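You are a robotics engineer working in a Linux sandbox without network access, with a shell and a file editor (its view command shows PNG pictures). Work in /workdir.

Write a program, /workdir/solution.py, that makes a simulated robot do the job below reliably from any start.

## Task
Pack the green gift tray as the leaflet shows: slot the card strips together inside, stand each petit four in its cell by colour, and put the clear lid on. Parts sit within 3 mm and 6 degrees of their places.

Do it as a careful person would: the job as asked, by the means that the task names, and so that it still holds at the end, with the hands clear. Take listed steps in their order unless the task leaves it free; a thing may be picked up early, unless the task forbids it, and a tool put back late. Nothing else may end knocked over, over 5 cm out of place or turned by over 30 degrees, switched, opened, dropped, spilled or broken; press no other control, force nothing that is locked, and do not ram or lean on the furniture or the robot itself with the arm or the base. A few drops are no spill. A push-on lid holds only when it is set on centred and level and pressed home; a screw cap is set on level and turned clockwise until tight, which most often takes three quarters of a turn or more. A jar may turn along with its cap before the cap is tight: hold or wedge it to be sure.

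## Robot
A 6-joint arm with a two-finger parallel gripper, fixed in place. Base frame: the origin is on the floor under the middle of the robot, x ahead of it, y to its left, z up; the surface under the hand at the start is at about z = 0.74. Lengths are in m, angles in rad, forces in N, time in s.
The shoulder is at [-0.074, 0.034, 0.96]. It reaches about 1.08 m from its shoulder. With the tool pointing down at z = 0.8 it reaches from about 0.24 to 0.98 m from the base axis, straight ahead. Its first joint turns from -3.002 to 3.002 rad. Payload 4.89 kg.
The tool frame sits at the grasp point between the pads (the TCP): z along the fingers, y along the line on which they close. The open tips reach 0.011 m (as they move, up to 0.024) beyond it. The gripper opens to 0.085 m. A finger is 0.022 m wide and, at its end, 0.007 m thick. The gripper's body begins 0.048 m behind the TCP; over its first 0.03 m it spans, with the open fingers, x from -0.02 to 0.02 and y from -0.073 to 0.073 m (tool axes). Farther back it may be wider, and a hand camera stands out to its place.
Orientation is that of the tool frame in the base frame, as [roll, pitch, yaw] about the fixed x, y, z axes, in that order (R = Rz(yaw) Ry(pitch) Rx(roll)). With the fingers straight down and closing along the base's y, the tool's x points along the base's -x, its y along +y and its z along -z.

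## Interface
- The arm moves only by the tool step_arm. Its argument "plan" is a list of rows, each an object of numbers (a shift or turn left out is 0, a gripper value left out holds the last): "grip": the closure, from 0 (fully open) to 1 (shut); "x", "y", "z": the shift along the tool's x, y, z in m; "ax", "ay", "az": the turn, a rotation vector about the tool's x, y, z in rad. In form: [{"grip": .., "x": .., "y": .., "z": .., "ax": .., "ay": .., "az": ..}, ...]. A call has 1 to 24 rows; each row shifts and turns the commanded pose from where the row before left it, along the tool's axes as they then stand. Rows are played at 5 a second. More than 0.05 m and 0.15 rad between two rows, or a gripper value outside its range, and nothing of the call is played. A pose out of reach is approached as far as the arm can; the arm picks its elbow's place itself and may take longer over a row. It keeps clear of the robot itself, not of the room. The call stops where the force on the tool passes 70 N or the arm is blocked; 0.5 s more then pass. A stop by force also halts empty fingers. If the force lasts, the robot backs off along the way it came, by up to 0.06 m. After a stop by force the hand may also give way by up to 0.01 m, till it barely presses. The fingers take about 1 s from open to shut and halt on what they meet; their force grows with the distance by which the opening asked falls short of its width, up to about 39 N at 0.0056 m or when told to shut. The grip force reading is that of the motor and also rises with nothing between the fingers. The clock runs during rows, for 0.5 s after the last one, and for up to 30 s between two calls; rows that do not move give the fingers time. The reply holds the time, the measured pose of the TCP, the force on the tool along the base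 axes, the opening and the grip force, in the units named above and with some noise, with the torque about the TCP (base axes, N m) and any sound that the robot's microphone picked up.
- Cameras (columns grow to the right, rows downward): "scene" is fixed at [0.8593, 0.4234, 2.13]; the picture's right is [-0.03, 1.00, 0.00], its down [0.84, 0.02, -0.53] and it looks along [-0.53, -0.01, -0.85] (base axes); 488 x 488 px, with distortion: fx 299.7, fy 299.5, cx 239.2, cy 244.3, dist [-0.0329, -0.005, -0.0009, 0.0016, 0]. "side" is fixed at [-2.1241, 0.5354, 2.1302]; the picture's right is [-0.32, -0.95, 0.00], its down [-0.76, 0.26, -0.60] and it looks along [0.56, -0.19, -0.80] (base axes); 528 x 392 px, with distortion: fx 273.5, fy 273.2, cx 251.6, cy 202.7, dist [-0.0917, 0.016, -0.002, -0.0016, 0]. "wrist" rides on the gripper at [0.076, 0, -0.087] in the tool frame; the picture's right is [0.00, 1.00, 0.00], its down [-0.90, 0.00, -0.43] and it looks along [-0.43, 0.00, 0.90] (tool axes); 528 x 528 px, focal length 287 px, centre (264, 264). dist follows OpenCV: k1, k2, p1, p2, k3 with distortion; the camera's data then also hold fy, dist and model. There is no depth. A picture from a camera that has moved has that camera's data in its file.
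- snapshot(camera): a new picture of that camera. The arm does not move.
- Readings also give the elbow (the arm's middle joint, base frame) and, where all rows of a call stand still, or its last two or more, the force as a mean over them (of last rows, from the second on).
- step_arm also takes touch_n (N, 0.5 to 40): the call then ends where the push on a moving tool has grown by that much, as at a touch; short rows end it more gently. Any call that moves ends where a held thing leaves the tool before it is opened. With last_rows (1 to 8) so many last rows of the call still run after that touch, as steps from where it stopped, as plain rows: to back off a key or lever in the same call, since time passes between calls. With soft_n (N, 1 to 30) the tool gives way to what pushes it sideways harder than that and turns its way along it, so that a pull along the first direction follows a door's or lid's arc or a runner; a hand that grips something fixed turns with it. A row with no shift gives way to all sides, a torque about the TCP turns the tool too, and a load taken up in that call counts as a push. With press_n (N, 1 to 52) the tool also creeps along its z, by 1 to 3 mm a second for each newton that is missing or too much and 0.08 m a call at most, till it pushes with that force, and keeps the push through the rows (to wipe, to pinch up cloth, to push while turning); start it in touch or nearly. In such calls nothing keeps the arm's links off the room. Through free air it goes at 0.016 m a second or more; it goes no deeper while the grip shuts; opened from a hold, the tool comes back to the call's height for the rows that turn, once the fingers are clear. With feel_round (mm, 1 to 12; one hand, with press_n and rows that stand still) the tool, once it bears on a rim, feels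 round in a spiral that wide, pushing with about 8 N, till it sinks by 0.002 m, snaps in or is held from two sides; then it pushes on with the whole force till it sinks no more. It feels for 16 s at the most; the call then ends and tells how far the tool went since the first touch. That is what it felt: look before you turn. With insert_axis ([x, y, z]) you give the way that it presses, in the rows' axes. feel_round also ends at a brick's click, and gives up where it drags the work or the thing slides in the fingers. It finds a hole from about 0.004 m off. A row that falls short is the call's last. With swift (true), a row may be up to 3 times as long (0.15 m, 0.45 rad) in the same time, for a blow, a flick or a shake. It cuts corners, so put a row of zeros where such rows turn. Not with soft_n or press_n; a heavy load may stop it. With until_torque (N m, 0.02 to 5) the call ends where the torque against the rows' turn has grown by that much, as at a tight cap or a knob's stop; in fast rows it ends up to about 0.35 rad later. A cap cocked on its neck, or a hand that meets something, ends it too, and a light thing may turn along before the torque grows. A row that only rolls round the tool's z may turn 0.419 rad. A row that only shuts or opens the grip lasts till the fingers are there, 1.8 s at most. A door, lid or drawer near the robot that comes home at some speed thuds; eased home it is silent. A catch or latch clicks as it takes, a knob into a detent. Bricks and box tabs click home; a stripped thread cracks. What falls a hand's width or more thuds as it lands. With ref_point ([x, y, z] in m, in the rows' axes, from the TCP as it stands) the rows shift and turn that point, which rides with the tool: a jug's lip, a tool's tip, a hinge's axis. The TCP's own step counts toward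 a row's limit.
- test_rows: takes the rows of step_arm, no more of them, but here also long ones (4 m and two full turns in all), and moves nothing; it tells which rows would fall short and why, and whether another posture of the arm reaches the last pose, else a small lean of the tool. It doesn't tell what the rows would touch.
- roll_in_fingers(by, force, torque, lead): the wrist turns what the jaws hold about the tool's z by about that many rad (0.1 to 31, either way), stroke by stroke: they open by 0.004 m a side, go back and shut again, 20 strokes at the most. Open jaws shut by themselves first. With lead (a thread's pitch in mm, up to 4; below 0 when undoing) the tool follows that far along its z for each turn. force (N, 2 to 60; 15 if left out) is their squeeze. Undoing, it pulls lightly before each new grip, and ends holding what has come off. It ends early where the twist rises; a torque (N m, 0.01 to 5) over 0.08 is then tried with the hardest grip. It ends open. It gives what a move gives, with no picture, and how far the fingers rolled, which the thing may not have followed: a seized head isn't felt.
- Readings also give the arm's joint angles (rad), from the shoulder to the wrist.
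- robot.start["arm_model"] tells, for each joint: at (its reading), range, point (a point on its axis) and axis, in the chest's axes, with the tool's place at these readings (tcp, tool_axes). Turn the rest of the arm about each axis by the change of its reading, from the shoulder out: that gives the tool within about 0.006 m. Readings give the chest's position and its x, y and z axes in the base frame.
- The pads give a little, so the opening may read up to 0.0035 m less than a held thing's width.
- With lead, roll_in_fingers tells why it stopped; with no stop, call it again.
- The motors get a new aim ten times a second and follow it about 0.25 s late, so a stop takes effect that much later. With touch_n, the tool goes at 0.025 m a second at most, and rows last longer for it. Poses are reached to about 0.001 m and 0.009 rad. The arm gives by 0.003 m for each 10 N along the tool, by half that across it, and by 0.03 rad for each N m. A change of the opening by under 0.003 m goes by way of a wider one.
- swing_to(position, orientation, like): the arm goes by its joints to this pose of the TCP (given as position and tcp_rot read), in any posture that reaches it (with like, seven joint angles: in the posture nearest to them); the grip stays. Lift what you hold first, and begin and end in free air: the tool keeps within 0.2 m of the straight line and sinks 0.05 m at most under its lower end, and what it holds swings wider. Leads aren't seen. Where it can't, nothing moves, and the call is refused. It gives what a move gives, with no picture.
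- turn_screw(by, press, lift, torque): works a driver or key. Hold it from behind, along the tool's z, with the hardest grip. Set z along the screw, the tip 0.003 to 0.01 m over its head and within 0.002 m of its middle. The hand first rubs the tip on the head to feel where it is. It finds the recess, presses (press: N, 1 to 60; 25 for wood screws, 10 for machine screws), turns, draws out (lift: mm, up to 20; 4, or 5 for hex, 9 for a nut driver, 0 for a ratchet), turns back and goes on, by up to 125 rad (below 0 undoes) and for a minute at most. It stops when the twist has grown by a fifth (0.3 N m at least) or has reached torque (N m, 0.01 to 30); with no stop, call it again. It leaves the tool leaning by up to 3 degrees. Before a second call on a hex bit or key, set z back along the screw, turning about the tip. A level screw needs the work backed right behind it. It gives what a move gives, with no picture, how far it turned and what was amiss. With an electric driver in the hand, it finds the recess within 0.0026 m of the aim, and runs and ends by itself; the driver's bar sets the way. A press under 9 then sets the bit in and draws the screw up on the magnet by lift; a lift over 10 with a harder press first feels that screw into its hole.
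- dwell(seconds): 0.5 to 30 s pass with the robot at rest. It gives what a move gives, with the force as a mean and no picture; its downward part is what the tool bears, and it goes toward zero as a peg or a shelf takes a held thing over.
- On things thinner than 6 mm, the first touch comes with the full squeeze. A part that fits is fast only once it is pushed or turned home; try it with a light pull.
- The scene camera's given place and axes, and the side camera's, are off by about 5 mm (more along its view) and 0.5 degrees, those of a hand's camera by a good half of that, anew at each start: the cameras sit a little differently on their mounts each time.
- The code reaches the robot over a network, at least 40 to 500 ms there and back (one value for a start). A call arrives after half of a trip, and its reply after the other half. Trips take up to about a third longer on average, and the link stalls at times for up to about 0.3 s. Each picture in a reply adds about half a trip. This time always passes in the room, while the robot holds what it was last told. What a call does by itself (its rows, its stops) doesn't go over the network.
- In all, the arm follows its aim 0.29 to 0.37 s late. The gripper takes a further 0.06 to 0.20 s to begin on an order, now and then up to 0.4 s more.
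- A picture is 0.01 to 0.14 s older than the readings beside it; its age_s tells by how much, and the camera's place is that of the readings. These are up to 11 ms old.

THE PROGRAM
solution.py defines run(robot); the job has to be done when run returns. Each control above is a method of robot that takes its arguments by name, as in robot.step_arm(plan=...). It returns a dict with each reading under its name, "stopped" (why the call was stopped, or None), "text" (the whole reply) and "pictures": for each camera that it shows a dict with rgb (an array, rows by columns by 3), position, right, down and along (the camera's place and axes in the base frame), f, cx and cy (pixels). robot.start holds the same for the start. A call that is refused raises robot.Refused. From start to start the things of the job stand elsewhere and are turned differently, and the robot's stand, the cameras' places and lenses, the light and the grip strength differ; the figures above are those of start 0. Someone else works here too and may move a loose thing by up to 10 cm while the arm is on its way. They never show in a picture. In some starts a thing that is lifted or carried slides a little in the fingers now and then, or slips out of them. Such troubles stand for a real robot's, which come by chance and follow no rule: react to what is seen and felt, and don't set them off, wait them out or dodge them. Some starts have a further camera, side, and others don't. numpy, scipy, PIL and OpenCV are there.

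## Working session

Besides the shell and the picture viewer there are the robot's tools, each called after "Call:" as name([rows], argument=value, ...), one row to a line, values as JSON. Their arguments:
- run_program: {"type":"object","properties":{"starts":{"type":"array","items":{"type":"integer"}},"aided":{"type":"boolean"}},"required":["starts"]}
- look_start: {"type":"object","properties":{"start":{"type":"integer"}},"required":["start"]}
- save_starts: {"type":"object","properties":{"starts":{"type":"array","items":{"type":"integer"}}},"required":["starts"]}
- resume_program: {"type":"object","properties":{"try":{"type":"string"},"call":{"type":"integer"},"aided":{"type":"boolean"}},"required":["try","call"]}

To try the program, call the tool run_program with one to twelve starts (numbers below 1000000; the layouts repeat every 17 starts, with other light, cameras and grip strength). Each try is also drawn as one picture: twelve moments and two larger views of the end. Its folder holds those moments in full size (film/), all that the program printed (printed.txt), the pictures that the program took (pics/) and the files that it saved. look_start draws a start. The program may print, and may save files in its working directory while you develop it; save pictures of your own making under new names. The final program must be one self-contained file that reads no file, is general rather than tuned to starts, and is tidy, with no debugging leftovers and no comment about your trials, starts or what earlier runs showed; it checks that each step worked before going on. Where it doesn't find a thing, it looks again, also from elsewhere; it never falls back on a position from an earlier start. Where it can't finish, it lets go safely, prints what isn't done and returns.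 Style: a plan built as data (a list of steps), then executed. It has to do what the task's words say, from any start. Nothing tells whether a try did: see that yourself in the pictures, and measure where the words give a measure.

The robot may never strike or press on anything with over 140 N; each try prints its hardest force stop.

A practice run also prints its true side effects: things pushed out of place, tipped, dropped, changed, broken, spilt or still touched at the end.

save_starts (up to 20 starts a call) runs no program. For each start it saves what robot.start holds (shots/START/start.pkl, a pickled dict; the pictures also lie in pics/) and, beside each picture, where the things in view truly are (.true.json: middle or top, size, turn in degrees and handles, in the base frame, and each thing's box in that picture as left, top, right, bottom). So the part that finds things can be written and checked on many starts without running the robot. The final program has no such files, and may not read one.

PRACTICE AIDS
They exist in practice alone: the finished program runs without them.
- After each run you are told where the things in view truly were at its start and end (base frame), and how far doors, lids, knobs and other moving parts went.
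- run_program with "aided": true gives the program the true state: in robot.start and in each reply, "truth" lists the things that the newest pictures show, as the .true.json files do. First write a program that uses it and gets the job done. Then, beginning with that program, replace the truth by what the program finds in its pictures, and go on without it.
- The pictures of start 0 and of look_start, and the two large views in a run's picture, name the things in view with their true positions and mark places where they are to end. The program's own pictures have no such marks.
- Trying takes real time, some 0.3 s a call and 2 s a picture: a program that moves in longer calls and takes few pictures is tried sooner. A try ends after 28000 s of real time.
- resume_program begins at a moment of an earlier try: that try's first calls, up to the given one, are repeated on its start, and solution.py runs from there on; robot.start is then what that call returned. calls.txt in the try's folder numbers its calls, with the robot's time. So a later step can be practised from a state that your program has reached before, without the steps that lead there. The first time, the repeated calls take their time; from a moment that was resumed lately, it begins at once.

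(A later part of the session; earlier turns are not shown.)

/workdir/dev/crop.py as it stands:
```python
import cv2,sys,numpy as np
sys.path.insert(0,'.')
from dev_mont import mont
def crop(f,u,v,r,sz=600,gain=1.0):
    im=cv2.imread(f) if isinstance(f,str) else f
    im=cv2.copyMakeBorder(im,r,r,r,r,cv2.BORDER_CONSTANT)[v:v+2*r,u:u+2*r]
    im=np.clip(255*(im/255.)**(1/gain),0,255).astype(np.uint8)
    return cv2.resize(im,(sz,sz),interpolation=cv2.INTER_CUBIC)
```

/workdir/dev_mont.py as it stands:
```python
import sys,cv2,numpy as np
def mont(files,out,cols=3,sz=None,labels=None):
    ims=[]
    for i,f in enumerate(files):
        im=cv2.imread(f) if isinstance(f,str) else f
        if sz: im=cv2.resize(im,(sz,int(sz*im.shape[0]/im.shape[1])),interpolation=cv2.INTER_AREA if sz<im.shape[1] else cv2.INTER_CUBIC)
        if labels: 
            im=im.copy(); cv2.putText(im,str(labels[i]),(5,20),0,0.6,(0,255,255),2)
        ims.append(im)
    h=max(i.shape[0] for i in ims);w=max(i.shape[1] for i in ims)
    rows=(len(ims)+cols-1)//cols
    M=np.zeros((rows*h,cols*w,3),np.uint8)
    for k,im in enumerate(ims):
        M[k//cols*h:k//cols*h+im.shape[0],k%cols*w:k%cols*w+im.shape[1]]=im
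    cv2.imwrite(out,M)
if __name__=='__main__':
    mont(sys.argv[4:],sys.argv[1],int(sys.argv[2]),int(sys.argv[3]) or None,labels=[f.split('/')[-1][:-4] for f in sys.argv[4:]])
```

Call:
run_program(starts=[4,5,6,7,8,9,10,11,12,13,14,16], aided=true)

```text
start 4: the program ran to its end; ended at 68 s after 45 calls; force stops 0; side effects: none; picture: runs/007_start4/film.png
truly, at the start (base frame, m): green gift tray middle [0.373, 0.581, 0.752], turned -44.0 degrees; long card strip middle [0.605, 0.294, 0.759], turned 50.0 degrees; short card strip middle [0.465, 0.321, 0.759], turned 50.0 degrees; short card strip middle [0.495, 0.295, 0.759], turned 50.0 degrees; short card strip middle [0.526, 0.27, 0.759], turned 50.0 degrees; short card strip middle [0.555, 0.428, 0.759], turned 50.0 degrees; short card strip middle [0.585, 0.403, 0.759], turned 50.0 degrees; brown chocolate petit four middle [-0.1, 0.772, 0.757], turned 150.0 degrees; pink raspberry petit four middle [-0.007, 0.638, 0.757], turned 131.0 degrees; green pistachio petit four middle [0.075, 0.549, 0.757], turned 2.0 degrees; brown chocolate petit four middle [-0.035, 0.838, 0.757], turned -37.0 degrees; pink raspberry petit four middle [0.095, 0.718, 0.761], turned -45.0 degrees; green pistachio petit four middle [0.138, 0.675, 0.761], turned -45.0 degrees; green pistachio petit four middle [0.18, 0.718, 0.761], turned -45.0 degrees; pink raspberry petit four middle [0.138, 0.76, 0.761], turned -45.0 degrees; brown chocolate petit four middle [0.095, 0.803, 0.761], turned -45.0 degrees
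truly, at the end (base frame, m): green gift tray middle [0.373, 0.581, 0.752], turned -44.0 degrees; long card strip middle [0.605, 0.294, 0.759], turned 50.0 degrees; short card strip middle [0.465, 0.321, 0.759], turned 50.0 degrees; short card strip middle [0.555, 0.428, 0.759], turned 50.0 degrees; short card strip middle [0.585, 0.403, 0.759], turned 50.0 degrees; brown chocolate petit four middle [-0.1, 0.772, 0.757], turned 150.0 degrees; pink raspberry petit four middle [-0.007, 0.638, 0.757], turned 131.0 degrees; green pistachio petit four middle [0.075, 0.549, 0.757], turned 2.0 degrees; brown chocolate petit four middle [-0.035, 0.838, 0.757], turned -37.0 degrees; pink raspberry petit four middle [0.095, 0.718, 0.761], turned -45.0 degrees; green pistachio petit four middle [0.138, 0.675, 0.761], turned -45.0 degrees; green pistachio petit four middle [0.18, 0.718, 0.761], turned -45.0 degrees; pink raspberry petit four middle [0.138, 0.76, 0.761], turned -45.0 degrees; brown chocolate petit four middle [0.095, 0.803, 0.761], turned -45.0 degrees; green pistachio petit four middle [0.223, 0.76, 0.761], turned -45.0 degrees; pink raspberry petit four middle [0.18, 0.803, 0.761], turned -45.0 degrees
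start [-0.1646, 0.5358, 1.0398] 0.023339230104646697
lid [0.24806059 0.43809294 0.        ] 2625

start 5: the program ran to its end; ended at 73 s after 45 calls; force stops 0; side effects: none; picture: runs/007_start5/film.png
truly, at the start (base frame, m): green gift tray middle [0.394, 0.585, 0.752], turned 132.0 degrees; long card strip middle [0.559, 0.248, 0.759], turned 45.0 degrees; short card strip middle [0.422, 0.288, 0.759], turned 45.0 degrees; short card strip middle [0.45, 0.259, 0.759], turned 45.0 degrees; short card strip middle [0.478, 0.231, 0.759], turned 45.0 degrees; short card strip middle [0.521, 0.386, 0.759], turned 45.0 degrees; short card strip middle [0.549, 0.358, 0.759], turned 45.0 degrees; brown chocolate petit four middle [-0.088, 0.773, 0.757], turned -165.0 degrees; pink raspberry petit four middle [0.079, 0.55, 0.757], turned 6.0 degrees; green pistachio petit four middle [0.095, 0.633, 0.761], turned -45.0 degrees; brown chocolate petit four middle [0.007, 0.822, 0.757], turned -53.0 degrees; pink raspberry petit four middle [0.095, 0.718, 0.761], turned -45.0 degrees; green pistachio petit four middle [0.123, 0.676, 0.761], turned 148.0 degrees; green pistachio petit four middle [0.18, 0.718, 0.761], turned -45.0 degrees; pink raspberry petit four middle [0.138, 0.76, 0.761], turned -45.0 degrees; brown chocolate petit four middle [0.095, 0.803, 0.761], turned -45.0 degrees
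truly, at the end (base frame, m): green gift tray middle [0.394, 0.585, 0.752], turned 132.0 degrees; long card strip middle [0.559, 0.248, 0.759], turned 45.0 degrees; short card strip middle [0.422, 0.288, 0.759], turned 45.0 degrees; short card strip middle [0.45, 0.259, 0.759], turned 45.0 degrees; short card strip middle [0.478, 0.231, 0.759], turned 45.0 degrees; short card strip middle [0.521, 0.386, 0.759], turned 45.0 degrees; short card strip middle [0.549, 0.358, 0.759], turned 45.0 degrees; brown chocolate petit four middle [-0.088, 0.773, 0.757], turned -165.0 degrees; pink raspberry petit four middle [0.079, 0.55, 0.757], turned 6.0 degrees; green pistachio petit four middle [0.095, 0.633, 0.761], turned -45.0 degrees; brown chocolate petit four middle [0.007, 0.822, 0.757], turned -53.0 degrees; pink raspberry petit four middle [0.095, 0.718, 0.761], turned -45.0 degrees; green pistachio petit four middle [0.123, 0.676, 0.761], turned 148.0 degrees; green pistachio petit four middle [0.18, 0.718, 0.761], turned -45.0 degrees; pink raspberry petit four middle [0.138, 0.76, 0.761], turned -45.0 degrees; brown chocolate petit four middle [0.095, 0.803, 0.761], turned -45.0 degrees
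start [0.521, 0.374, 1.0741] -0.033956549408429314
lid [0.27210357 0.4562214  0.        ] 2345

start 6: the program ran to its end; ended at 56 s after 45 calls; force stops 0; side effects: none; picture: runs/007_start6/film.png
truly, at the start (base frame, m): green gift tray middle [0.502, 0.498, 0.752], turned -40.0 degrees; long card strip middle [0.736, 0.212, 0.759], turned 43.0 degrees; short card strip middle [0.6, 0.255, 0.759], turned 43.0 degrees; short card strip middle [0.627, 0.226, 0.759], turned 43.0 degrees; short card strip middle [0.655, 0.197, 0.759], turned 43.0 degrees; short card strip middle [0.701, 0.351, 0.759], turned 43.0 degrees; short card strip middle [0.729, 0.322, 0.759], turned 43.0 degrees; brown chocolate petit four middle [0.035, 0.72, 0.757], turned 124.0 degrees; pink raspberry petit four middle [0.194, 0.605, 0.761], turned -45.0 degrees; green pistachio petit four middle [0.162, 0.517, 0.757], turned 59.0 degrees; brown chocolate petit four middle [0.194, 0.689, 0.761], turned -45.0 degrees; pink raspberry petit four middle [0.237, 0.647, 0.761], turned -45.0 degrees; green pistachio petit four middle [0.252, 0.581, 0.761], turned 28.0 degrees; green pistachio petit four middle [0.322, 0.647, 0.761], turned -45.0 degrees; pink raspberry petit four middle [0.296, 0.689, 0.761], turned 50.0 degrees; brown chocolate petit four middle [0.132, 0.795, 0.757], turned 66.0 degrees
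truly, at the end (base frame, m): green gift tray middle [0.502, 0.498, 0.752], turned -40.0 degrees; long card strip middle [0.736, 0.212, 0.759], turned 43.0 degrees; short card strip middle [0.6, 0.255, 0.759], turned 43.0 degrees; short card strip middle [0.627, 0.226, 0.759], turned 43.0 degrees; short card strip middle [0.655, 0.197, 0.759], turned 43.0 degrees; short card strip middle [0.701, 0.351, 0.759], turned 43.0 degrees; short card strip middle [0.729, 0.322, 0.759], turned 43.0 degrees; brown chocolate petit four middle [0.035, 0.72, 0.757], turned 124.0 degrees; pink raspberry petit four middle [0.194, 0.605, 0.761], turned -45.0 degrees; brown chocolate petit four middle [0.194, 0.689, 0.761], turned -45.0 degrees; pink raspberry petit four middle [0.237, 0.647, 0.761], turned -45.0 degrees; green pistachio petit four middle [0.252, 0.581, 0.761], turned 28.0 degrees; green pistachio petit four middle [0.322, 0.647, 0.761], turned -45.0 degrees; pink raspberry petit four middle [0.296, 0.689, 0.761], turned 50.0 degrees; brown chocolate petit four middle [0.132, 0.795, 0.757], turned 66.0 degrees; green pistachio petit four middle [0.379, 0.7, 0.761], turned -103.0 degrees
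start [-0.0057, 0.6012, 1.0857] -0.033956549408429314
lid [0.36555334 0.37698436 0.        ] 4498

start 7: the program ran to its end; ended at 68 s after 45 calls; force stops 0; side effects: none; picture: runs/007_start7/film.png
truly, at the start (base frame, m): green gift tray middle [0.466, 0.397, 0.752], turned -44.0 degrees; long card strip middle [0.698, 0.1, 0.759], turned 43.0 degrees; short card strip middle [0.562, 0.143, 0.759], turned 43.0 degrees; short card strip middle [0.589, 0.114, 0.759], turned 43.0 degrees; short card strip middle [0.616, 0.085, 0.759], turned 43.0 degrees; short card strip middle [0.664, 0.239, 0.759], turned 43.0 degrees; short card strip middle [0.691, 0.21, 0.759], turned 43.0 degrees; brown chocolate petit four middle [0.012, 0.636, 0.757], turned -90.0 degrees; pink raspberry petit four middle [0.089, 0.472, 0.757], turned -139.0 degrees; green pistachio petit four middle [0.133, 0.419, 0.757], turned 58.0 degrees; brown chocolate petit four middle [0.144, 0.591, 0.761], turned -111.0 degrees; pink raspberry petit four middle [0.192, 0.549, 0.761], turned 0.0 degrees; green pistachio petit four middle [0.222, 0.468, 0.761], turned 47.0 degrees; green pistachio petit four middle [0.286, 0.541, 0.761], turned -45.0 degrees; pink raspberry petit four middle [0.244, 0.583, 0.761], turned -45.0 degrees; brown chocolate petit four middle [0.202, 0.626, 0.761], turned -45.0 degrees
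truly, at the end (base frame, m): green gift tray middle [0.466, 0.397, 0.752], turned -44.0 degrees; long card strip middle [0.698, 0.1, 0.759], turned 43.0 degrees; short card strip middle [0.562, 0.143, 0.759], turned 43.0 degrees; short card strip middle [0.589, 0.114, 0.759], turned 43.0 degrees; short card strip middle [0.616, 0.085, 0.759], turned 43.0 degrees; short card strip middle [0.664, 0.239, 0.759], turned 43.0 degrees; short card strip middle [0.691, 0.21, 0.759], turned 43.0 degrees; brown chocolate petit four middle [0.012, 0.636, 0.757], turned -90.0 degrees; pink raspberry petit four middle [0.089, 0.472, 0.757], turned -139.0 degrees; green pistachio petit four middle [0.133, 0.419, 0.757], turned 58.0 degrees; brown chocolate petit four middle [0.144, 0.591, 0.761], turned -111.0 degrees; pink raspberry petit four middle [0.192, 0.549, 0.761], turned 0.0 degrees; green pistachio petit four middle [0.222, 0.468, 0.761], turned 47.0 degrees; green pistachio petit four middle [0.286, 0.541, 0.761], turned -45.0 degrees; pink raspberry petit four middle [0.244, 0.583, 0.761], turned -45.0 degrees; brown chocolate petit four middle [0.202, 0.626, 0.761], turned -45.0 degrees
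start [0.1931, 0.593, 1.0726] -0.023339230104646697
lid [0.36530064 0.26758133 0.        ] 3163

start 8: the program ran to its end; ended at 56 s after 45 calls; force stops 0; side effects: none; picture: runs/007_start8/film.png
truly, at the start (base frame, m): green gift tray middle [0.488, 0.473, 0.752], turned -44.0 degrees; long card strip middle [0.677, 0.162, 0.759], turned 34.0 degrees; short card strip middle [0.55, 0.227, 0.759], turned 34.0 degrees; short card strip middle [0.572, 0.194, 0.759], turned 34.0 degrees; short card strip middle [0.594, 0.161, 0.759], turned 34.0 degrees; short card strip middle [0.666, 0.305, 0.759], turned 34.0 degrees; short card strip middle [0.688, 0.272, 0.759], turned 34.0 degrees; brown chocolate petit four middle [0.038, 0.607, 0.757], turned 174.0 degrees; pink raspberry petit four middle [0.092, 0.502, 0.757], turned -38.0 degrees; green pistachio petit four middle [0.177, 0.535, 0.761], turned 75.0 degrees; brown chocolate petit four middle [0.069, 0.727, 0.757], turned -40.0 degrees; pink raspberry petit four middle [0.122, 0.624, 0.761], turned -79.0 degrees; green pistachio petit four middle [0.244, 0.569, 0.761], turned -45.0 degrees; green pistachio petit four middle [0.286, 0.612, 0.761], turned -45.0 degrees; pink raspberry petit four middle [0.244, 0.654, 0.761], turned -45.0 degrees; brown chocolate petit four middle [0.127, 0.802, 0.757], turned -160.0 degrees
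truly, at the end (base frame, m): green gift tray middle [0.488, 0.473, 0.752], turned -44.0 degrees; long card strip middle [0.677, 0.162, 0.759], turned 34.0 degrees; short card strip middle [0.55, 0.227, 0.759], turned 34.0 degrees; short card strip middle [0.572, 0.194, 0.759], turned 34.0 degrees; short card strip middle [0.594, 0.161, 0.759], turned 34.0 degrees; short card strip middle [0.666, 0.305, 0.759], turned 34.0 degrees; short card strip middle [0.688, 0.272, 0.759], turned 34.0 degrees; brown chocolate petit four middle [0.038, 0.607, 0.757], turned 174.0 degrees; pink raspberry petit four middle [0.092, 0.502, 0.757], turned -38.0 degrees; green pistachio petit four middle [0.177, 0.535, 0.761], turned 75.0 degrees; brown chocolate petit four middle [0.069, 0.727, 0.757], turned -40.0 degrees; pink raspberry petit four middle [0.122, 0.624, 0.761], turned -79.0 degrees; green pistachio petit four middle [0.244, 0.569, 0.761], turned -45.0 degrees; green pistachio petit four middle [0.286, 0.612, 0.761], turned -45.0 degrees; pink raspberry petit four middle [0.244, 0.654, 0.761], turned -45.0 degrees; brown chocolate petit four middle [0.127, 0.802, 0.757], turned -160.0 degrees
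start [0.0928, 0.4895, 1.0742] -0.023339230104646697
lid [0.36327289 0.34002039 0.        ] 4594

start 9: the program ran to its end; ended at 76 s after 45 calls; force stops 0; side effects: none; picture: runs/007_start9/film.png
truly, at the start (base frame, m): green gift tray middle [0.428, 0.435, 0.752], turned 128.0 degrees; long card strip middle [0.642, 0.133, 0.759], turned 38.0 degrees; short card strip middle [0.509, 0.188, 0.759], turned 38.0 degrees; short card strip middle [0.534, 0.157, 0.759], turned 38.0 degrees; short card strip middle [0.559, 0.125, 0.759], turned 38.0 degrees; short card strip middle [0.619, 0.275, 0.759], turned 38.0 degrees; short card strip middle [0.644, 0.243, 0.759], turned 38.0 degrees; brown chocolate petit four middle [0.021, 0.537, 0.757], turned -21.0 degrees; pink raspberry petit four middle [0.066, 0.465, 0.757], turned 29.0 degrees; green pistachio petit four middle [0.151, 0.503, 0.761], turned -75.0 degrees; brown chocolate petit four middle [0.005, 0.71, 0.757], turned -101.0 degrees; pink raspberry petit four middle [0.166, 0.576, 0.761], turned -45.0 degrees; green pistachio petit four middle [0.209, 0.534, 0.761], turned -45.0 degrees; green pistachio petit four middle [0.251, 0.576, 0.761], turned -45.0 degrees; pink raspberry petit four middle [0.209, 0.619, 0.761], turned -45.0 degrees; brown chocolate petit four middle [0.07, 0.793, 0.757], turned 33.0 degrees
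truly, at the end (base frame, m): green gift tray middle [0.428, 0.435, 0.752], turned 128.0 degrees; long card strip middle [0.642, 0.133, 0.759], turned 38.0 degrees; short card strip middle [0.619, 0.275, 0.759], turned 38.0 degrees; short card strip middle [0.644, 0.243, 0.759], turned 38.0 degrees; brown chocolate petit four middle [0.021, 0.537, 0.757], turned -21.0 degrees; pink raspberry petit four middle [0.066, 0.465, 0.757], turned 29.0 degrees; green pistachio petit four middle [0.151, 0.503, 0.761], turned -75.0 degrees; brown chocolate petit four middle [0.005, 0.71, 0.757], turned -101.0 degrees; pink raspberry petit four middle [0.166, 0.576, 0.761], turned -45.0 degrees; green pistachio petit four middle [0.209, 0.534, 0.761], turned -45.0 degrees; green pistachio petit four middle [0.251, 0.576, 0.761], turned -45.0 degrees; pink raspberry petit four middle [0.209, 0.619, 0.761], turned -45.0 degrees; brown chocolate petit four middle [0.07, 0.793, 0.757], turned 33.0 degrees; green pistachio petit four middle [0.293, 0.619, 0.761], turned -45.0 degrees; pink raspberry petit four middle [0.251, 0.661, 0.761], turned -45.0 degrees; brown chocolate petit four middle [0.097, 0.721, 0.757], turned 174.0 degrees
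start [0.5842, 0.2569, 1.0786] 0.023339230104646697
lid [0.30052249 0.32494056 0.        ] 4575

start 10: the program ran to its end; ended at 64 s after 45 calls; force stops 0; side effects: none; picture: runs/007_start10/film.png
truly, at the start (base frame, m): green gift tray middle [0.335, 0.556, 0.752], turned -55.0 degrees; long card strip middle [0.522, 0.251, 0.759], turned 40.0 degrees; short card strip middle [0.388, 0.302, 0.759], turned 40.0 degrees; short card strip middle [0.414, 0.271, 0.759], turned 40.0 degrees; short card strip middle [0.44, 0.24, 0.759], turned 40.0 degrees; short card strip middle [0.496, 0.392, 0.759], turned 40.0 degrees; short card strip middle [0.521, 0.361, 0.759], turned 40.0 degrees; brown chocolate petit four middle [-0.025, 0.682, 0.761], turned -45.0 degrees; pink raspberry petit four middle [0.004, 0.552, 0.757], turned 7.0 degrees; green pistachio petit four middle [0.054, 0.524, 0.757], turned -128.0 degrees; brown chocolate petit four middle [0.018, 0.725, 0.761], turned -45.0 degrees; pink raspberry petit four middle [0.06, 0.682, 0.761], turned -45.0 degrees; green pistachio petit four middle [0.103, 0.64, 0.761], turned -45.0 degrees; green pistachio petit four middle [0.145, 0.682, 0.761], turned -45.0 degrees; pink raspberry petit four middle [0.103, 0.725, 0.761], turned -45.0 degrees; brown chocolate petit four middle [-0.032, 0.963, 0.757], turned -146.0 degrees
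truly, at the end (base frame, m): green gift tray middle [0.335, 0.556, 0.752], turned -55.0 degrees; long card strip middle [0.522, 0.251, 0.759], turned 40.0 degrees; short card strip middle [0.496, 0.392, 0.759], turned 40.0 degrees; short card strip middle [0.521, 0.361, 0.759], turned 40.0 degrees; brown chocolate petit four middle [-0.025, 0.682, 0.761], turned -45.0 degrees; pink raspberry petit four middle [0.004, 0.552, 0.757], turned 7.0 degrees; green pistachio petit four middle [0.054, 0.524, 0.757], turned -128.0 degrees; brown chocolate petit four middle [0.018, 0.725, 0.761], turned -45.0 degrees; pink raspberry petit four middle [0.06, 0.682, 0.761], turned -45.0 degrees; green pistachio petit four middle [0.103, 0.64, 0.761], turned -45.0 degrees; green pistachio petit four middle [0.145, 0.682, 0.761], turned -45.0 degrees; pink raspberry petit four middle [0.103, 0.725, 0.761], turned -45.0 degrees; brown chocolate petit four middle [-0.032, 0.963, 0.757], turned -146.0 degrees; green pistachio petit four middle [0.187, 0.725, 0.761], turned -45.0 degrees; pink raspberry petit four middle [0.145, 0.767, 0.761], turned -45.0 degrees; brown chocolate petit four middle [0.139, 0.92, 0.757], turned 43.0 degrees
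start [0.2111, 0.5933, 0.9988] 0.023339230104646697
lid [0.20150292 0.39968663 0.        ] 2978

start 11: the program ran to its end; ended at 64 s after 45 calls; force stops 0; side effects: none; picture: runs/007_start11/film.png
truly, at the start (base frame, m): green gift tray middle [0.383, 0.599, 0.752], turned -45.0 degrees; long card strip middle [0.59, 0.302, 0.759], turned 57.0 degrees; short card strip middle [0.448, 0.312, 0.759], turned 57.0 degrees; short card strip middle [0.481, 0.29, 0.759], turned 57.0 degrees; short card strip middle [0.514, 0.268, 0.759], turned 57.0 degrees; short card strip middle [0.524, 0.429, 0.759], turned 57.0 degrees; short card strip middle [0.558, 0.407, 0.759], turned 57.0 degrees; brown chocolate petit four middle [-0.004, 0.714, 0.761], turned 57.0 degrees; pink raspberry petit four middle [0.029, 0.613, 0.757], turned -156.0 degrees; green pistachio petit four middle [0.055, 0.553, 0.757], turned 165.0 degrees; brown chocolate petit four middle [0.053, 0.76, 0.761], turned -45.0 degrees; pink raspberry petit four middle [0.082, 0.71, 0.761], turned -59.0 degrees; green pistachio petit four middle [0.148, 0.664, 0.761], turned -60.0 degrees; green pistachio petit four middle [0.18, 0.718, 0.761], turned -45.0 degrees; pink raspberry petit four middle [0.138, 0.76, 0.761], turned -45.0 degrees; brown chocolate petit four middle [0.019, 0.928, 0.757], turned -7.0 degrees
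truly, at the end (base frame, m): green gift tray middle [0.383, 0.599, 0.752], turned -45.0 degrees; long card strip middle [0.59, 0.302, 0.759], turned 57.0 degrees; short card strip middle [0.524, 0.429, 0.759], turned 57.0 degrees; short card strip middle [0.558, 0.407, 0.759], turned 57.0 degrees; brown chocolate petit four middle [-0.004, 0.714, 0.761], turned 57.0 degrees; pink raspberry petit four middle [0.029, 0.613, 0.757], turned -156.0 degrees; green pistachio petit four middle [0.055, 0.553, 0.757], turned 165.0 degrees; brown chocolate petit four middle [0.053, 0.76, 0.761], turned -45.0 degrees; pink raspberry petit four middle [0.082, 0.71, 0.761], turned -59.0 degrees; green pistachio petit four middle [0.148, 0.664, 0.761], turned -60.0 degrees; green pistachio petit four middle [0.18, 0.718, 0.761], turned -45.0 degrees; pink raspberry petit four middle [0.138, 0.76, 0.761], turned -45.0 degrees; brown chocolate petit four middle [0.019, 0.928, 0.757], turned -7.0 degrees; green pistachio petit four middle [0.223, 0.76, 0.761], turned -45.0 degrees; pink raspberry petit four middle [0.197, 0.814, 0.761], turned -179.0 degrees; brown chocolate petit four middle [0.137, 0.87, 0.761], turned 76.0 degrees
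start [0.0254, 0.4699, 1.022] -0.033956549408429314
lid [0.23110081 0.44602576 0.        ] 2343

start 12: the program ran to its end; ended at 73 s after 45 calls; force stops 0; side effects: none; picture: runs/007_start12/film.png
truly, at the start (base frame, m): green gift tray middle [0.343, 0.482, 0.752], turned -42.0 degrees; long card strip middle [0.559, 0.211, 0.759], turned 47.0 degrees; short card strip middle [0.419, 0.245, 0.759], turned 47.0 degrees; short card strip middle [0.449, 0.218, 0.759], turned 47.0 degrees; short card strip middle [0.515, 0.348, 0.759], turned 47.0 degrees; short card strip middle [0.544, 0.32, 0.759], turned 47.0 degrees; brown chocolate petit four middle [-0.056, 0.714, 0.757], turned -77.0 degrees; pink raspberry petit four middle [0.012, 0.528, 0.757], turned 87.0 degrees; green pistachio petit four middle [0.073, 0.556, 0.761], turned 125.0 degrees; brown chocolate petit four middle [0.053, 0.689, 0.761], turned -45.0 degrees; pink raspberry petit four middle [0.095, 0.647, 0.761], turned -45.0 degrees; green pistachio petit four middle [0.138, 0.605, 0.761], turned -45.0 degrees; green pistachio petit four middle [0.18, 0.647, 0.761], turned -45.0 degrees; pink raspberry petit four middle [0.138, 0.689, 0.761], turned -45.0 degrees; brown chocolate petit four middle [0.089, 0.876, 0.757], turned 58.0 degrees; green pistachio petit four middle [0.223, 0.689, 0.761], turned -45.0 degrees
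truly, at the end (base frame, m): green gift tray middle [0.395, 0.559, 0.752], turned -44.0 degrees; long card strip middle [0.559, 0.211, 0.759], turned 47.0 degrees; short card strip middle [0.419, 0.245, 0.759], turned 47.0 degrees; short card strip middle [0.449, 0.218, 0.759], turned 47.0 degrees; short card strip middle [0.515, 0.348, 0.759], turned 47.0 degrees; short card strip middle [0.544, 0.32, 0.759], turned 47.0 degrees; brown chocolate petit four middle [-0.056, 0.714, 0.757], turned -77.0 degrees; pink raspberry petit four middle [0.012, 0.528, 0.757], turned 87.0 degrees; green pistachio petit four middle [0.073, 0.556, 0.761], turned 125.0 degrees; brown chocolate petit four middle [0.053, 0.689, 0.761], turned -45.0 degrees; pink raspberry petit four middle [0.095, 0.647, 0.761], turned -45.0 degrees; green pistachio petit four middle [0.138, 0.605, 0.761], turned -45.0 degrees; green pistachio petit four middle [0.18, 0.647, 0.761], turned -45.0 degrees; pink raspberry petit four middle [0.138, 0.689, 0.761], turned -45.0 degrees; brown chocolate petit four middle [0.089, 0.876, 0.757], turned 58.0 degrees; green pistachio petit four middle [0.223, 0.689, 0.761], turned -45.0 degrees
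start [-0.1358, 0.4822, 1.0731] 0.023339230104646704
lid [0.2220377  0.38200063 0.        ] 2655

start 13: the program ran to its end; ended at 68 s after 45 calls; force stops 0; side effects: none; picture: runs/007_start13/film.png
truly, at the start (base frame, m): green gift tray middle [0.464, 0.498, 0.752], turned 134.0 degrees; long card strip middle [0.696, 0.215, 0.759], turned 51.0 degrees; short card strip middle [0.555, 0.24, 0.759], turned 51.0 degrees; short card strip middle [0.586, 0.214, 0.759], turned 51.0 degrees; short card strip middle [0.617, 0.189, 0.759], turned 51.0 degrees; short card strip middle [0.643, 0.348, 0.759], turned 51.0 degrees; short card strip middle [0.674, 0.323, 0.759], turned 51.0 degrees; brown chocolate petit four middle [0.088, 0.605, 0.757], turned 126.0 degrees; pink raspberry petit four middle [0.173, 0.595, 0.761], turned 148.0 degrees; green pistachio petit four middle [0.237, 0.562, 0.761], turned -45.0 degrees; brown chocolate petit four middle [0.126, 0.832, 0.757], turned 158.0 degrees; pink raspberry petit four middle [0.237, 0.647, 0.761], turned -45.0 degrees; green pistachio petit four middle [0.279, 0.605, 0.761], turned -45.0 degrees; green pistachio petit four middle [0.322, 0.647, 0.761], turned -45.0 degrees; pink raspberry petit four middle [0.279, 0.689, 0.761], turned -45.0 degrees; brown chocolate petit four middle [0.237, 0.732, 0.761], turned -45.0 degrees
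truly, at the end (base frame, m): green gift tray middle [0.464, 0.498, 0.752], turned 134.0 degrees; long card strip middle [0.696, 0.215, 0.759], turned 51.0 degrees; short card strip middle [0.555, 0.24, 0.759], turned 51.0 degrees; short card strip middle [0.586, 0.214, 0.759], turned 51.0 degrees; short card strip middle [0.617, 0.189, 0.759], turned 51.0 degrees; short card strip middle [0.674, 0.323, 0.759], turned 51.0 degrees; brown chocolate petit four middle [0.088, 0.605, 0.757], turned 126.0 degrees; pink raspberry petit four middle [0.173, 0.595, 0.761], turned 148.0 degrees; green pistachio petit four middle [0.237, 0.562, 0.761], turned -45.0 degrees; brown chocolate petit four middle [0.126, 0.832, 0.757], turned 158.0 degrees; pink raspberry petit four middle [0.237, 0.647, 0.761], turned -45.0 degrees; green pistachio petit four middle [0.279, 0.605, 0.761], turned -45.0 degrees; green pistachio petit four middle [0.322, 0.647, 0.761], turned -45.0 degrees; pink raspberry petit four middle [0.279, 0.689, 0.761], turned -45.0 degrees; brown chocolate petit four middle [0.237, 0.732, 0.761], turned -45.0 degrees; green pistachio petit four middle [0.377, 0.704, 0.761], turned 170.0 degrees
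start [0.6194, 0.1371, 0.9793] 0.023339230104646697
lid [0.37765977 0.37729791 0.        ] 4144

start 14: the program ran to its end; ended at 62 s after 45 calls; force stops 2, the hardest at 70 N; side effects: none; picture: runs/007_start14/film.png
truly, at the start (base frame, m): green gift tray middle [0.505, 0.588, 0.752], turned -55.0 degrees; long card strip middle [0.704, 0.28, 0.759], turned 36.0 degrees; short card strip middle [0.574, 0.34, 0.759], turned 36.0 degrees; short card strip middle [0.598, 0.308, 0.759], turned 36.0 degrees; short card strip middle [0.621, 0.275, 0.759], turned 36.0 degrees; short card strip middle [0.688, 0.422, 0.759], turned 36.0 degrees; short card strip middle [0.711, 0.39, 0.759], turned 36.0 degrees; brown chocolate petit four middle [0.099, 0.808, 0.757], turned -91.0 degrees; pink raspberry petit four middle [0.194, 0.675, 0.761], turned -45.0 degrees; green pistachio petit four middle [0.207, 0.56, 0.757], turned 2.0 degrees; brown chocolate petit four middle [0.19, 0.783, 0.761], turned -13.0 degrees; pink raspberry petit four middle [0.237, 0.718, 0.761], turned -45.0 degrees; green pistachio petit four middle [0.279, 0.675, 0.761], turned -45.0 degrees; green pistachio petit four middle [0.322, 0.718, 0.761], turned -45.0 degrees; pink raspberry petit four middle [0.279, 0.76, 0.761], turned -45.0 degrees; brown chocolate petit four middle [0.179, 0.932, 0.757], turned -123.0 degrees
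truly, at the end (base frame, m): green gift tray middle [0.505, 0.588, 0.752], turned -55.0 degrees; long card strip middle [0.704, 0.28, 0.759], turned 36.0 degrees; short card strip middle [0.574, 0.34, 0.759], turned 36.0 degrees; short card strip middle [0.598, 0.308, 0.759], turned 36.0 degrees; short card strip middle [0.621, 0.275, 0.759], turned 36.0 degrees; short card strip middle [0.688, 0.422, 0.759], turned 36.0 degrees; brown chocolate petit four middle [0.099, 0.808, 0.757], turned -91.0 degrees; pink raspberry petit four middle [0.194, 0.675, 0.761], turned -45.0 degrees; green pistachio petit four middle [0.207, 0.56, 0.757], turned 2.0 degrees; brown chocolate petit four middle [0.19, 0.783, 0.761], turned -13.0 degrees; pink raspberry petit four middle [0.237, 0.718, 0.761], turned -45.0 degrees; green pistachio petit four middle [0.279, 0.675, 0.761], turned -45.0 degrees; green pistachio petit four middle [0.322, 0.718, 0.761], turned -45.0 degrees; pink raspberry petit four middle [0.279, 0.76, 0.761], turned -45.0 degrees; brown chocolate petit four middle [0.179, 0.932, 0.757], turned -123.0 degrees; green pistachio petit four middle [0.364, 0.76, 0.761], turned -45.0 degrees
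start [0.5522, 0.0969, 1.0408] 0.023339230104646697
STOP stopped in row 7: the force on the tool passed its limit at 70 N (the readings are from after the stop); the commanded pose is now the measured one
STOP stopped in row 7: the force on the tool passed its limit at 70 N (the readings are from after the stop); the commanded pose is now the measured one
lid [0.39229826 0.44106632 0.        ] 1775

start 16: the program ran to its end; ended at 74 s after 45 calls; force stops 0; side effects: none; picture: runs/007_start16/film.png
truly, at the start (base frame, m): green gift tray middle [0.463, 0.456, 0.752], turned -45.0 degrees; long card strip middle [0.702, 0.178, 0.759], turned 61.0 degrees; short card strip middle [0.558, 0.176, 0.759], turned 61.0 degrees; short card strip middle [0.593, 0.157, 0.759], turned 61.0 degrees; short card strip middle [0.629, 0.138, 0.759], turned 61.0 degrees; short card strip middle [0.625, 0.299, 0.759], turned 61.0 degrees; short card strip middle [0.66, 0.28, 0.759], turned 61.0 degrees; brown chocolate petit four middle [0.054, 0.685, 0.757], turned 41.0 degrees; pink raspberry petit four middle [0.085, 0.547, 0.757], turned 131.0 degrees; green pistachio petit four middle [0.133, 0.489, 0.757], turned -89.0 degrees; brown chocolate petit four middle [0.125, 0.835, 0.757], turned 100.0 degrees; pink raspberry petit four middle [0.22, 0.599, 0.761], turned -45.0 degrees; green pistachio petit four middle [0.262, 0.556, 0.761], turned -45.0 degrees; green pistachio petit four middle [0.305, 0.599, 0.761], turned -45.0 degrees; pink raspberry petit four middle [0.262, 0.641, 0.761], turned -45.0 degrees; brown chocolate petit four middle [0.134, 0.733, 0.757], turned 23.0 degrees
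truly, at the end (base frame, m): green gift tray middle [0.463, 0.456, 0.752], turned -45.0 degrees; long card strip middle [0.702, 0.178, 0.759], turned 61.0 degrees; short card strip middle [0.558, 0.176, 0.759], turned 61.0 degrees; short card strip middle [0.593, 0.157, 0.759], turned 61.0 degrees; short card strip middle [0.629, 0.138, 0.759], turned 61.0 degrees; short card strip middle [0.625, 0.299, 0.759], turned 61.0 degrees; short card strip middle [0.66, 0.28, 0.759], turned 61.0 degrees; brown chocolate petit four middle [0.054, 0.685, 0.757], turned 41.0 degrees; pink raspberry petit four middle [0.085, 0.547, 0.757], turned 131.0 degrees; green pistachio petit four middle [0.133, 0.489, 0.757], turned -89.0 degrees; brown chocolate petit four middle [0.125, 0.835, 0.757], turned 100.0 degrees; pink raspberry petit four middle [0.22, 0.599, 0.761], turned -45.0 degrees; green pistachio petit four middle [0.262, 0.556, 0.761], turned -45.0 degrees; green pistachio petit four middle [0.305, 0.599, 0.761], turned -45.0 degrees; pink raspberry petit four middle [0.262, 0.641, 0.761], turned -45.0 degrees; brown chocolate petit four middle [0.134, 0.733, 0.757], turned 23.0 degrees
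start [0.5215, 0.2055, 1.0484] -0.033956549408429314
lid [0.34590732 0.34113868 0.        ] 4818
```

```bash
cd /workdir; ls runs/007_start4; python3 dev_mont.py v/a.png 6 320 runs/007_start12/{survey,rack,tray,lid,pf}_*.png
```

```text
calls.txt
film
film.png
lid_0.pkl
lid_0.png
lid_1.pkl
lid_1.png
lid_2.pkl
lid_2.png
pf_0.pkl
pf_0.png
pf_1.pkl
pf_1.png
pf_2.pkl
pf_2.png
pf_3.pkl
pf_3.png
pics
printed.txt
rack_0.pkl
rack_0.png
rack_1.pkl
rack_1.png
rack_2.pkl
rack_2.png
rack_3.pkl
rack_3.png
solution.py
survey_0.pkl
survey_0.png
survey_1.pkl
survey_1.png
survey_2.pkl
survey_2.png
tray_0.pkl
tray_0.png
tray_1.pkl
tray_1.png
tray_2.pkl
tray_2.png
tray_3.pkl
tray_3.png
tray_4.pkl
tray_4.png
tray_5.pkl
tray_5.png
tray_6.pkl
tray_6.png
tray_7.pkl
tray_7.png
```

View /workdir/v/a.png

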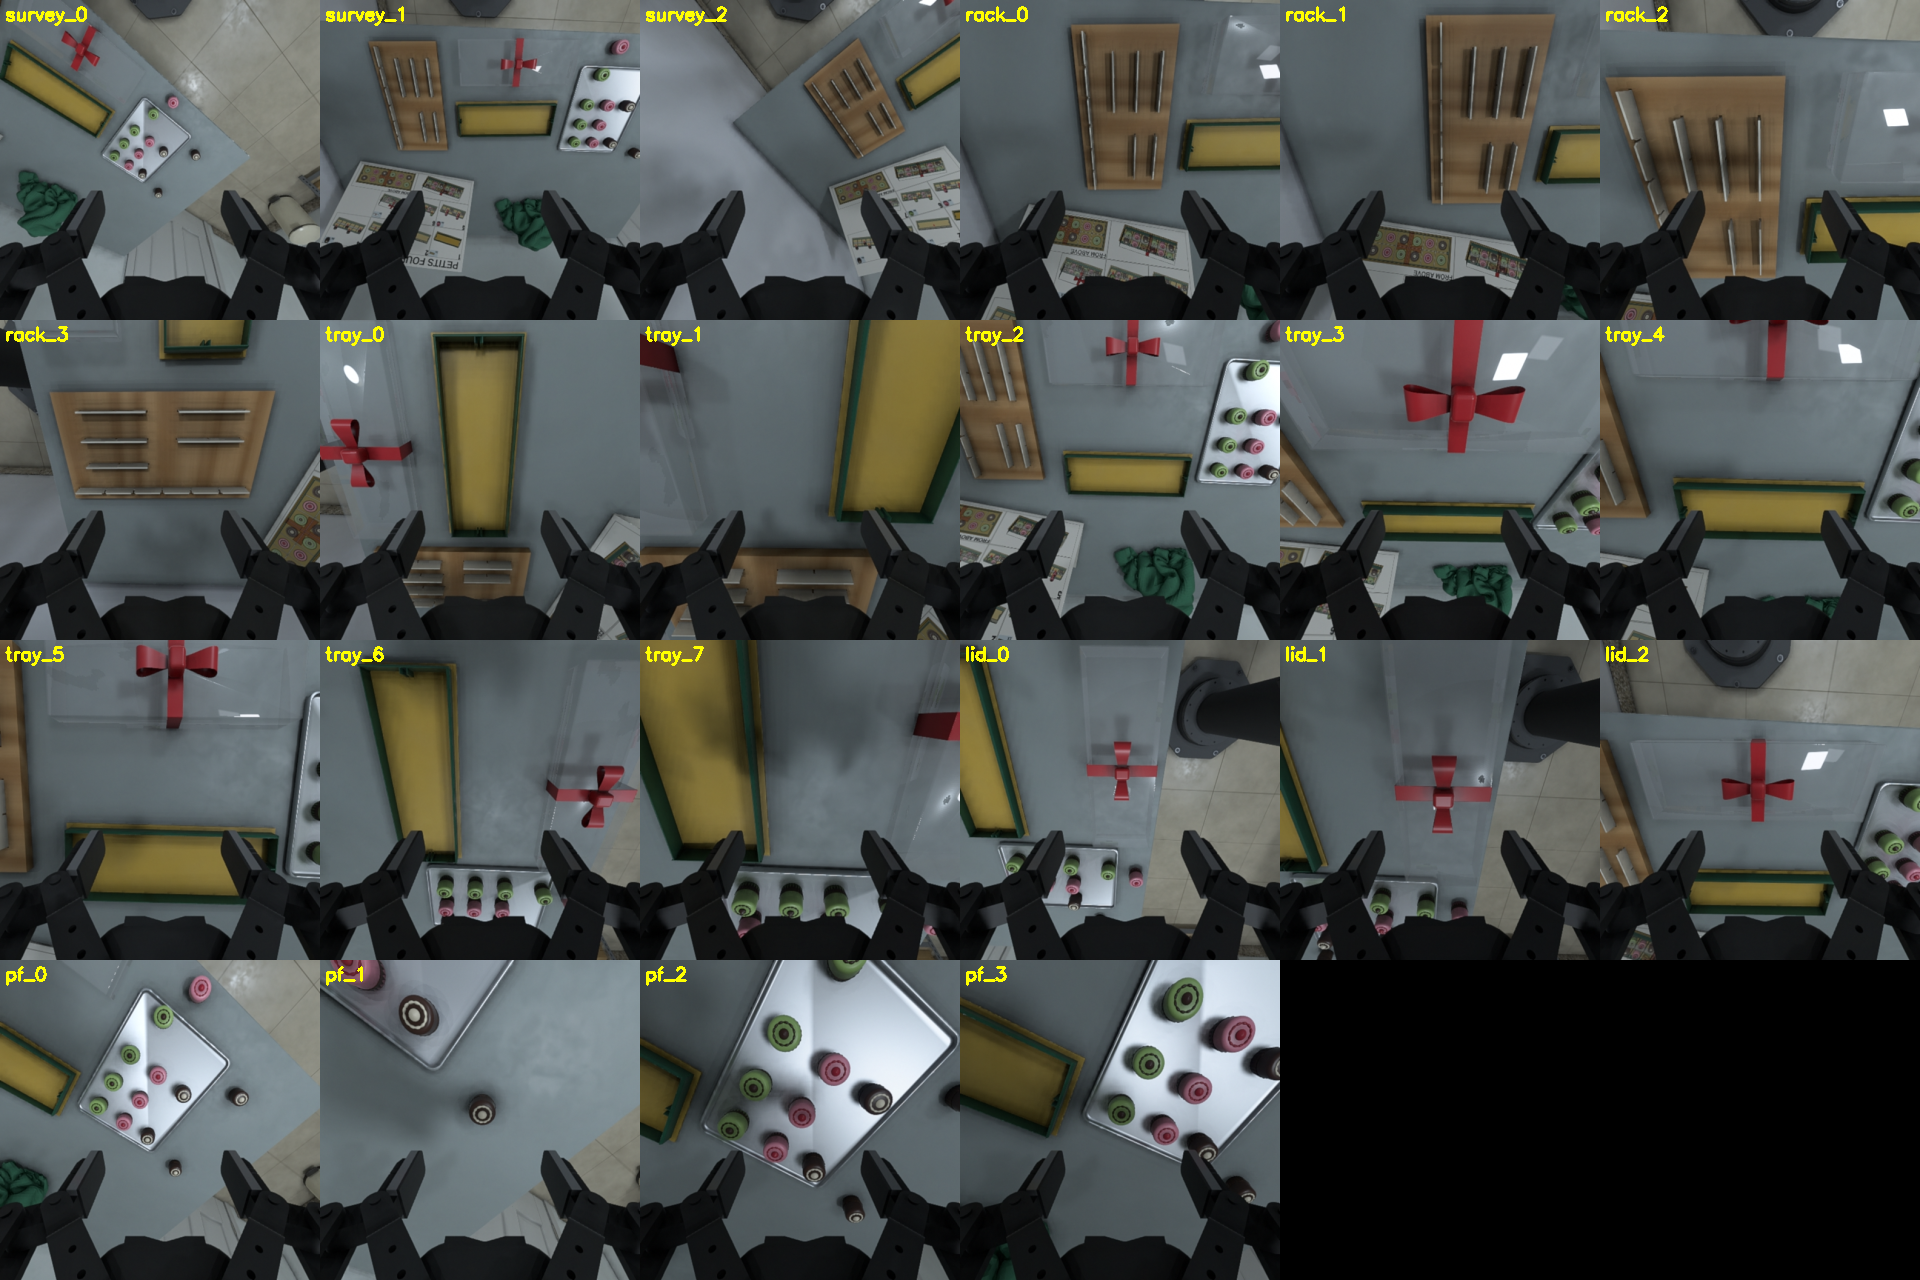

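```bash
cd /workdir; cut -c1-220 runs/007_start14/calls.txt | sed -n 1,50p | grep -n -i -B2 -A1 "stop" | head -30; sed -n 1,4p runs/007_start14/calls.txt | cut -c1-300; python3 dev_mont.py v/a.png 6 320 runs/007_start14/{survey,rack,tray}_*.png; ls runs/007_start14/film
```

```text
1 1.7 s step_arm
2 4.3 s step_arm
3 4.5 s snapshot
4 7.3 s step_arm
00_0s.png
01_7s.png
02_13s.png
03_19s.png
04_26s.png
05_32s.png
06_32s.png
07_38s.png
08_44s.png
09_52s.png
10_57s.png
11_62s.png
```

View /workdir/runs/007_start14/film.png

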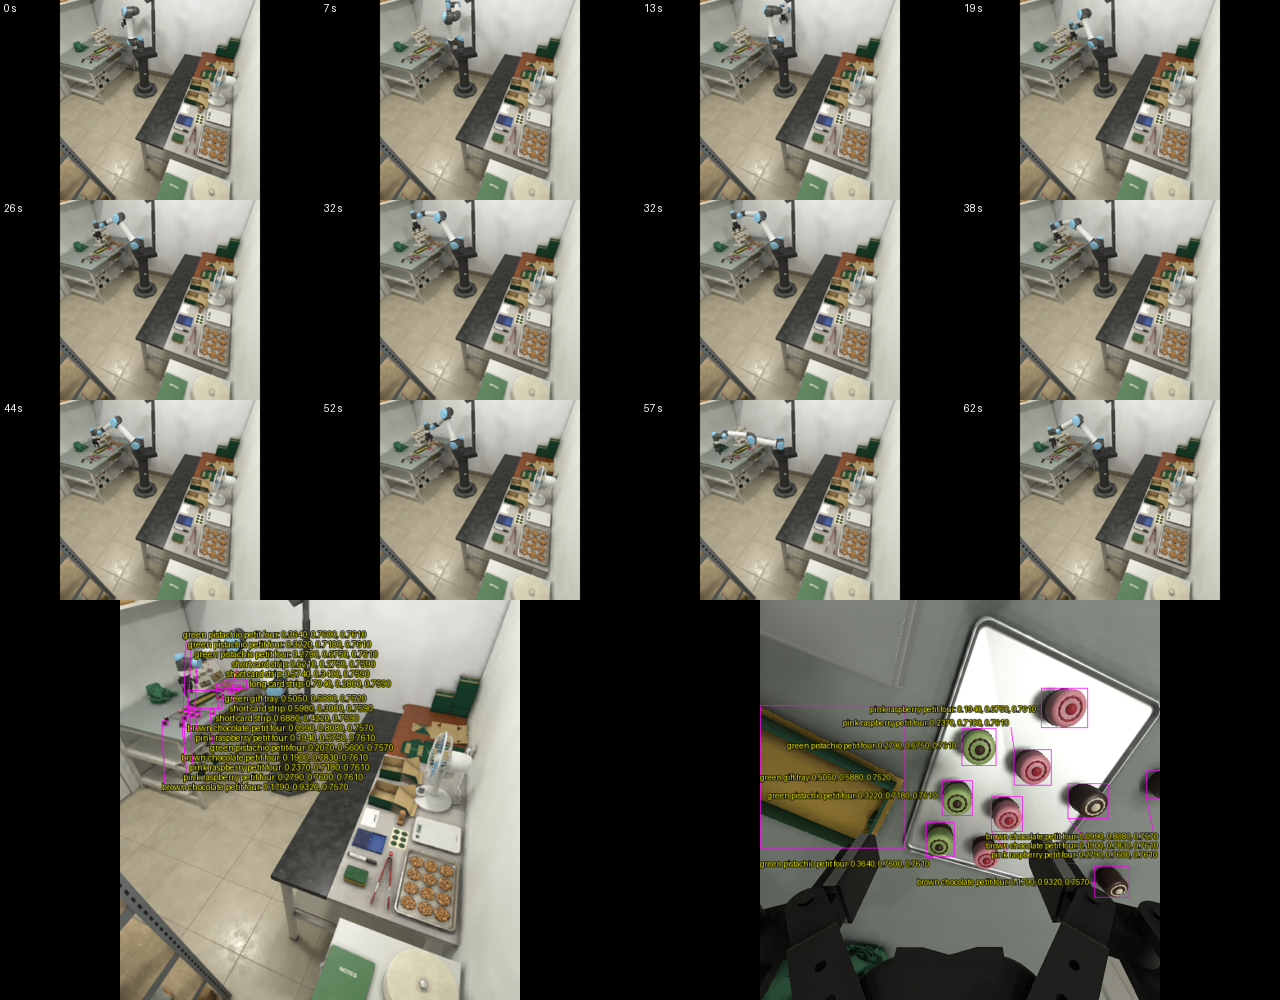

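```bash
cd /workdir; cat runs/007_start14/calls.txt | tr '\n' ';' ; python3 - <<'E'
import sys;sys.path.insert(0,'dev')
from crop import *
import pickle,glob
fs=sorted(glob.glob('runs/007_start14/film/*'))
print(cv2.imread(fs[5]).shape)
mont([crop(f,100,80,80,500) for f in fs[4:8]]+[cv2.resize(cv2.imread('runs/007_start14/tray_%d.png'%k),(500,500)) for k in (2,3,4,5)],'v/a.png',4)
for k in range(8):
    p=pickle.load(open('runs/007_start14/tray_%d.pkl'%k,'rb'))['pictures']['wrist']; print(k,np.round(p['position'],3),np.round(p['along'],2))
E
```

```text
1 1.7 s step_arm;2 4.3 s step_arm;3 4.5 s snapshot;4 7.3 s step_arm;5 7.5 s snapshot;6 10.3 s step_arm;7 10.5 s snapshot;8 12.6 s step_arm;9 12.7 s snapshot;10 14.8 s step_arm;11 15.0 s snapshot;12 19.0 s step_arm;13 19.2 s snapshot;14 22.9 s step_arm;15 23.0 s snapshot;16 25.7 s step_arm;17 25.9 s snapshot;18 27.7 s step_arm;19 27.9 s snapshot;20 31.5 s step_arm;21 31.7 s snapshot;22 34.0 s step_arm;23 34.1 s snapshot;24 36.0 s step_arm;25 36.1 s snapshot;26 38.0 s step_arm;27 38.2 s snapshot;28 41.8 s step_arm;29 42.0 s snapshot;30 43.9 s step_arm;31 44.0 s snapshot;32 46.5 s step_arm;33 46.7 s snapshot;34 48.3 s step_arm;35 48.5 s snapshot;36 52.1 s step_arm;37 52.3 s snapshot;38 55.2 s step_arm;39 55.3 s snapshot;40 57.5 s step_arm;41 57.6 s snapshot;42 60.1 s step_arm;43 60.2 s snapshot;44 61.9 s step_arm;45 62.1 s snapshot;(400, 640, 3)
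0 [0.456 0.652 1.007] [ 0.24 -0.34 -0.91]
1 [0.504 0.58  0.913] [ 0.24 -0.34 -0.91]
2 [0.438 0.543 1.146] [ 0.34  0.26 -0.9 ]
3 [0.332 0.471 0.939] [ 0.57  0.42 -0.71]
4 [0.435 0.544 0.994] [ 0.34  0.26 -0.9 ]
5 [0.48  0.574 0.997] [ 0.07  0.07 -1.  ]
6 [0.542 0.524 1.006] [-0.26  0.36 -0.9 ]
7 [0.487 0.599 0.921] [-0.26  0.36 -0.9 ]
```

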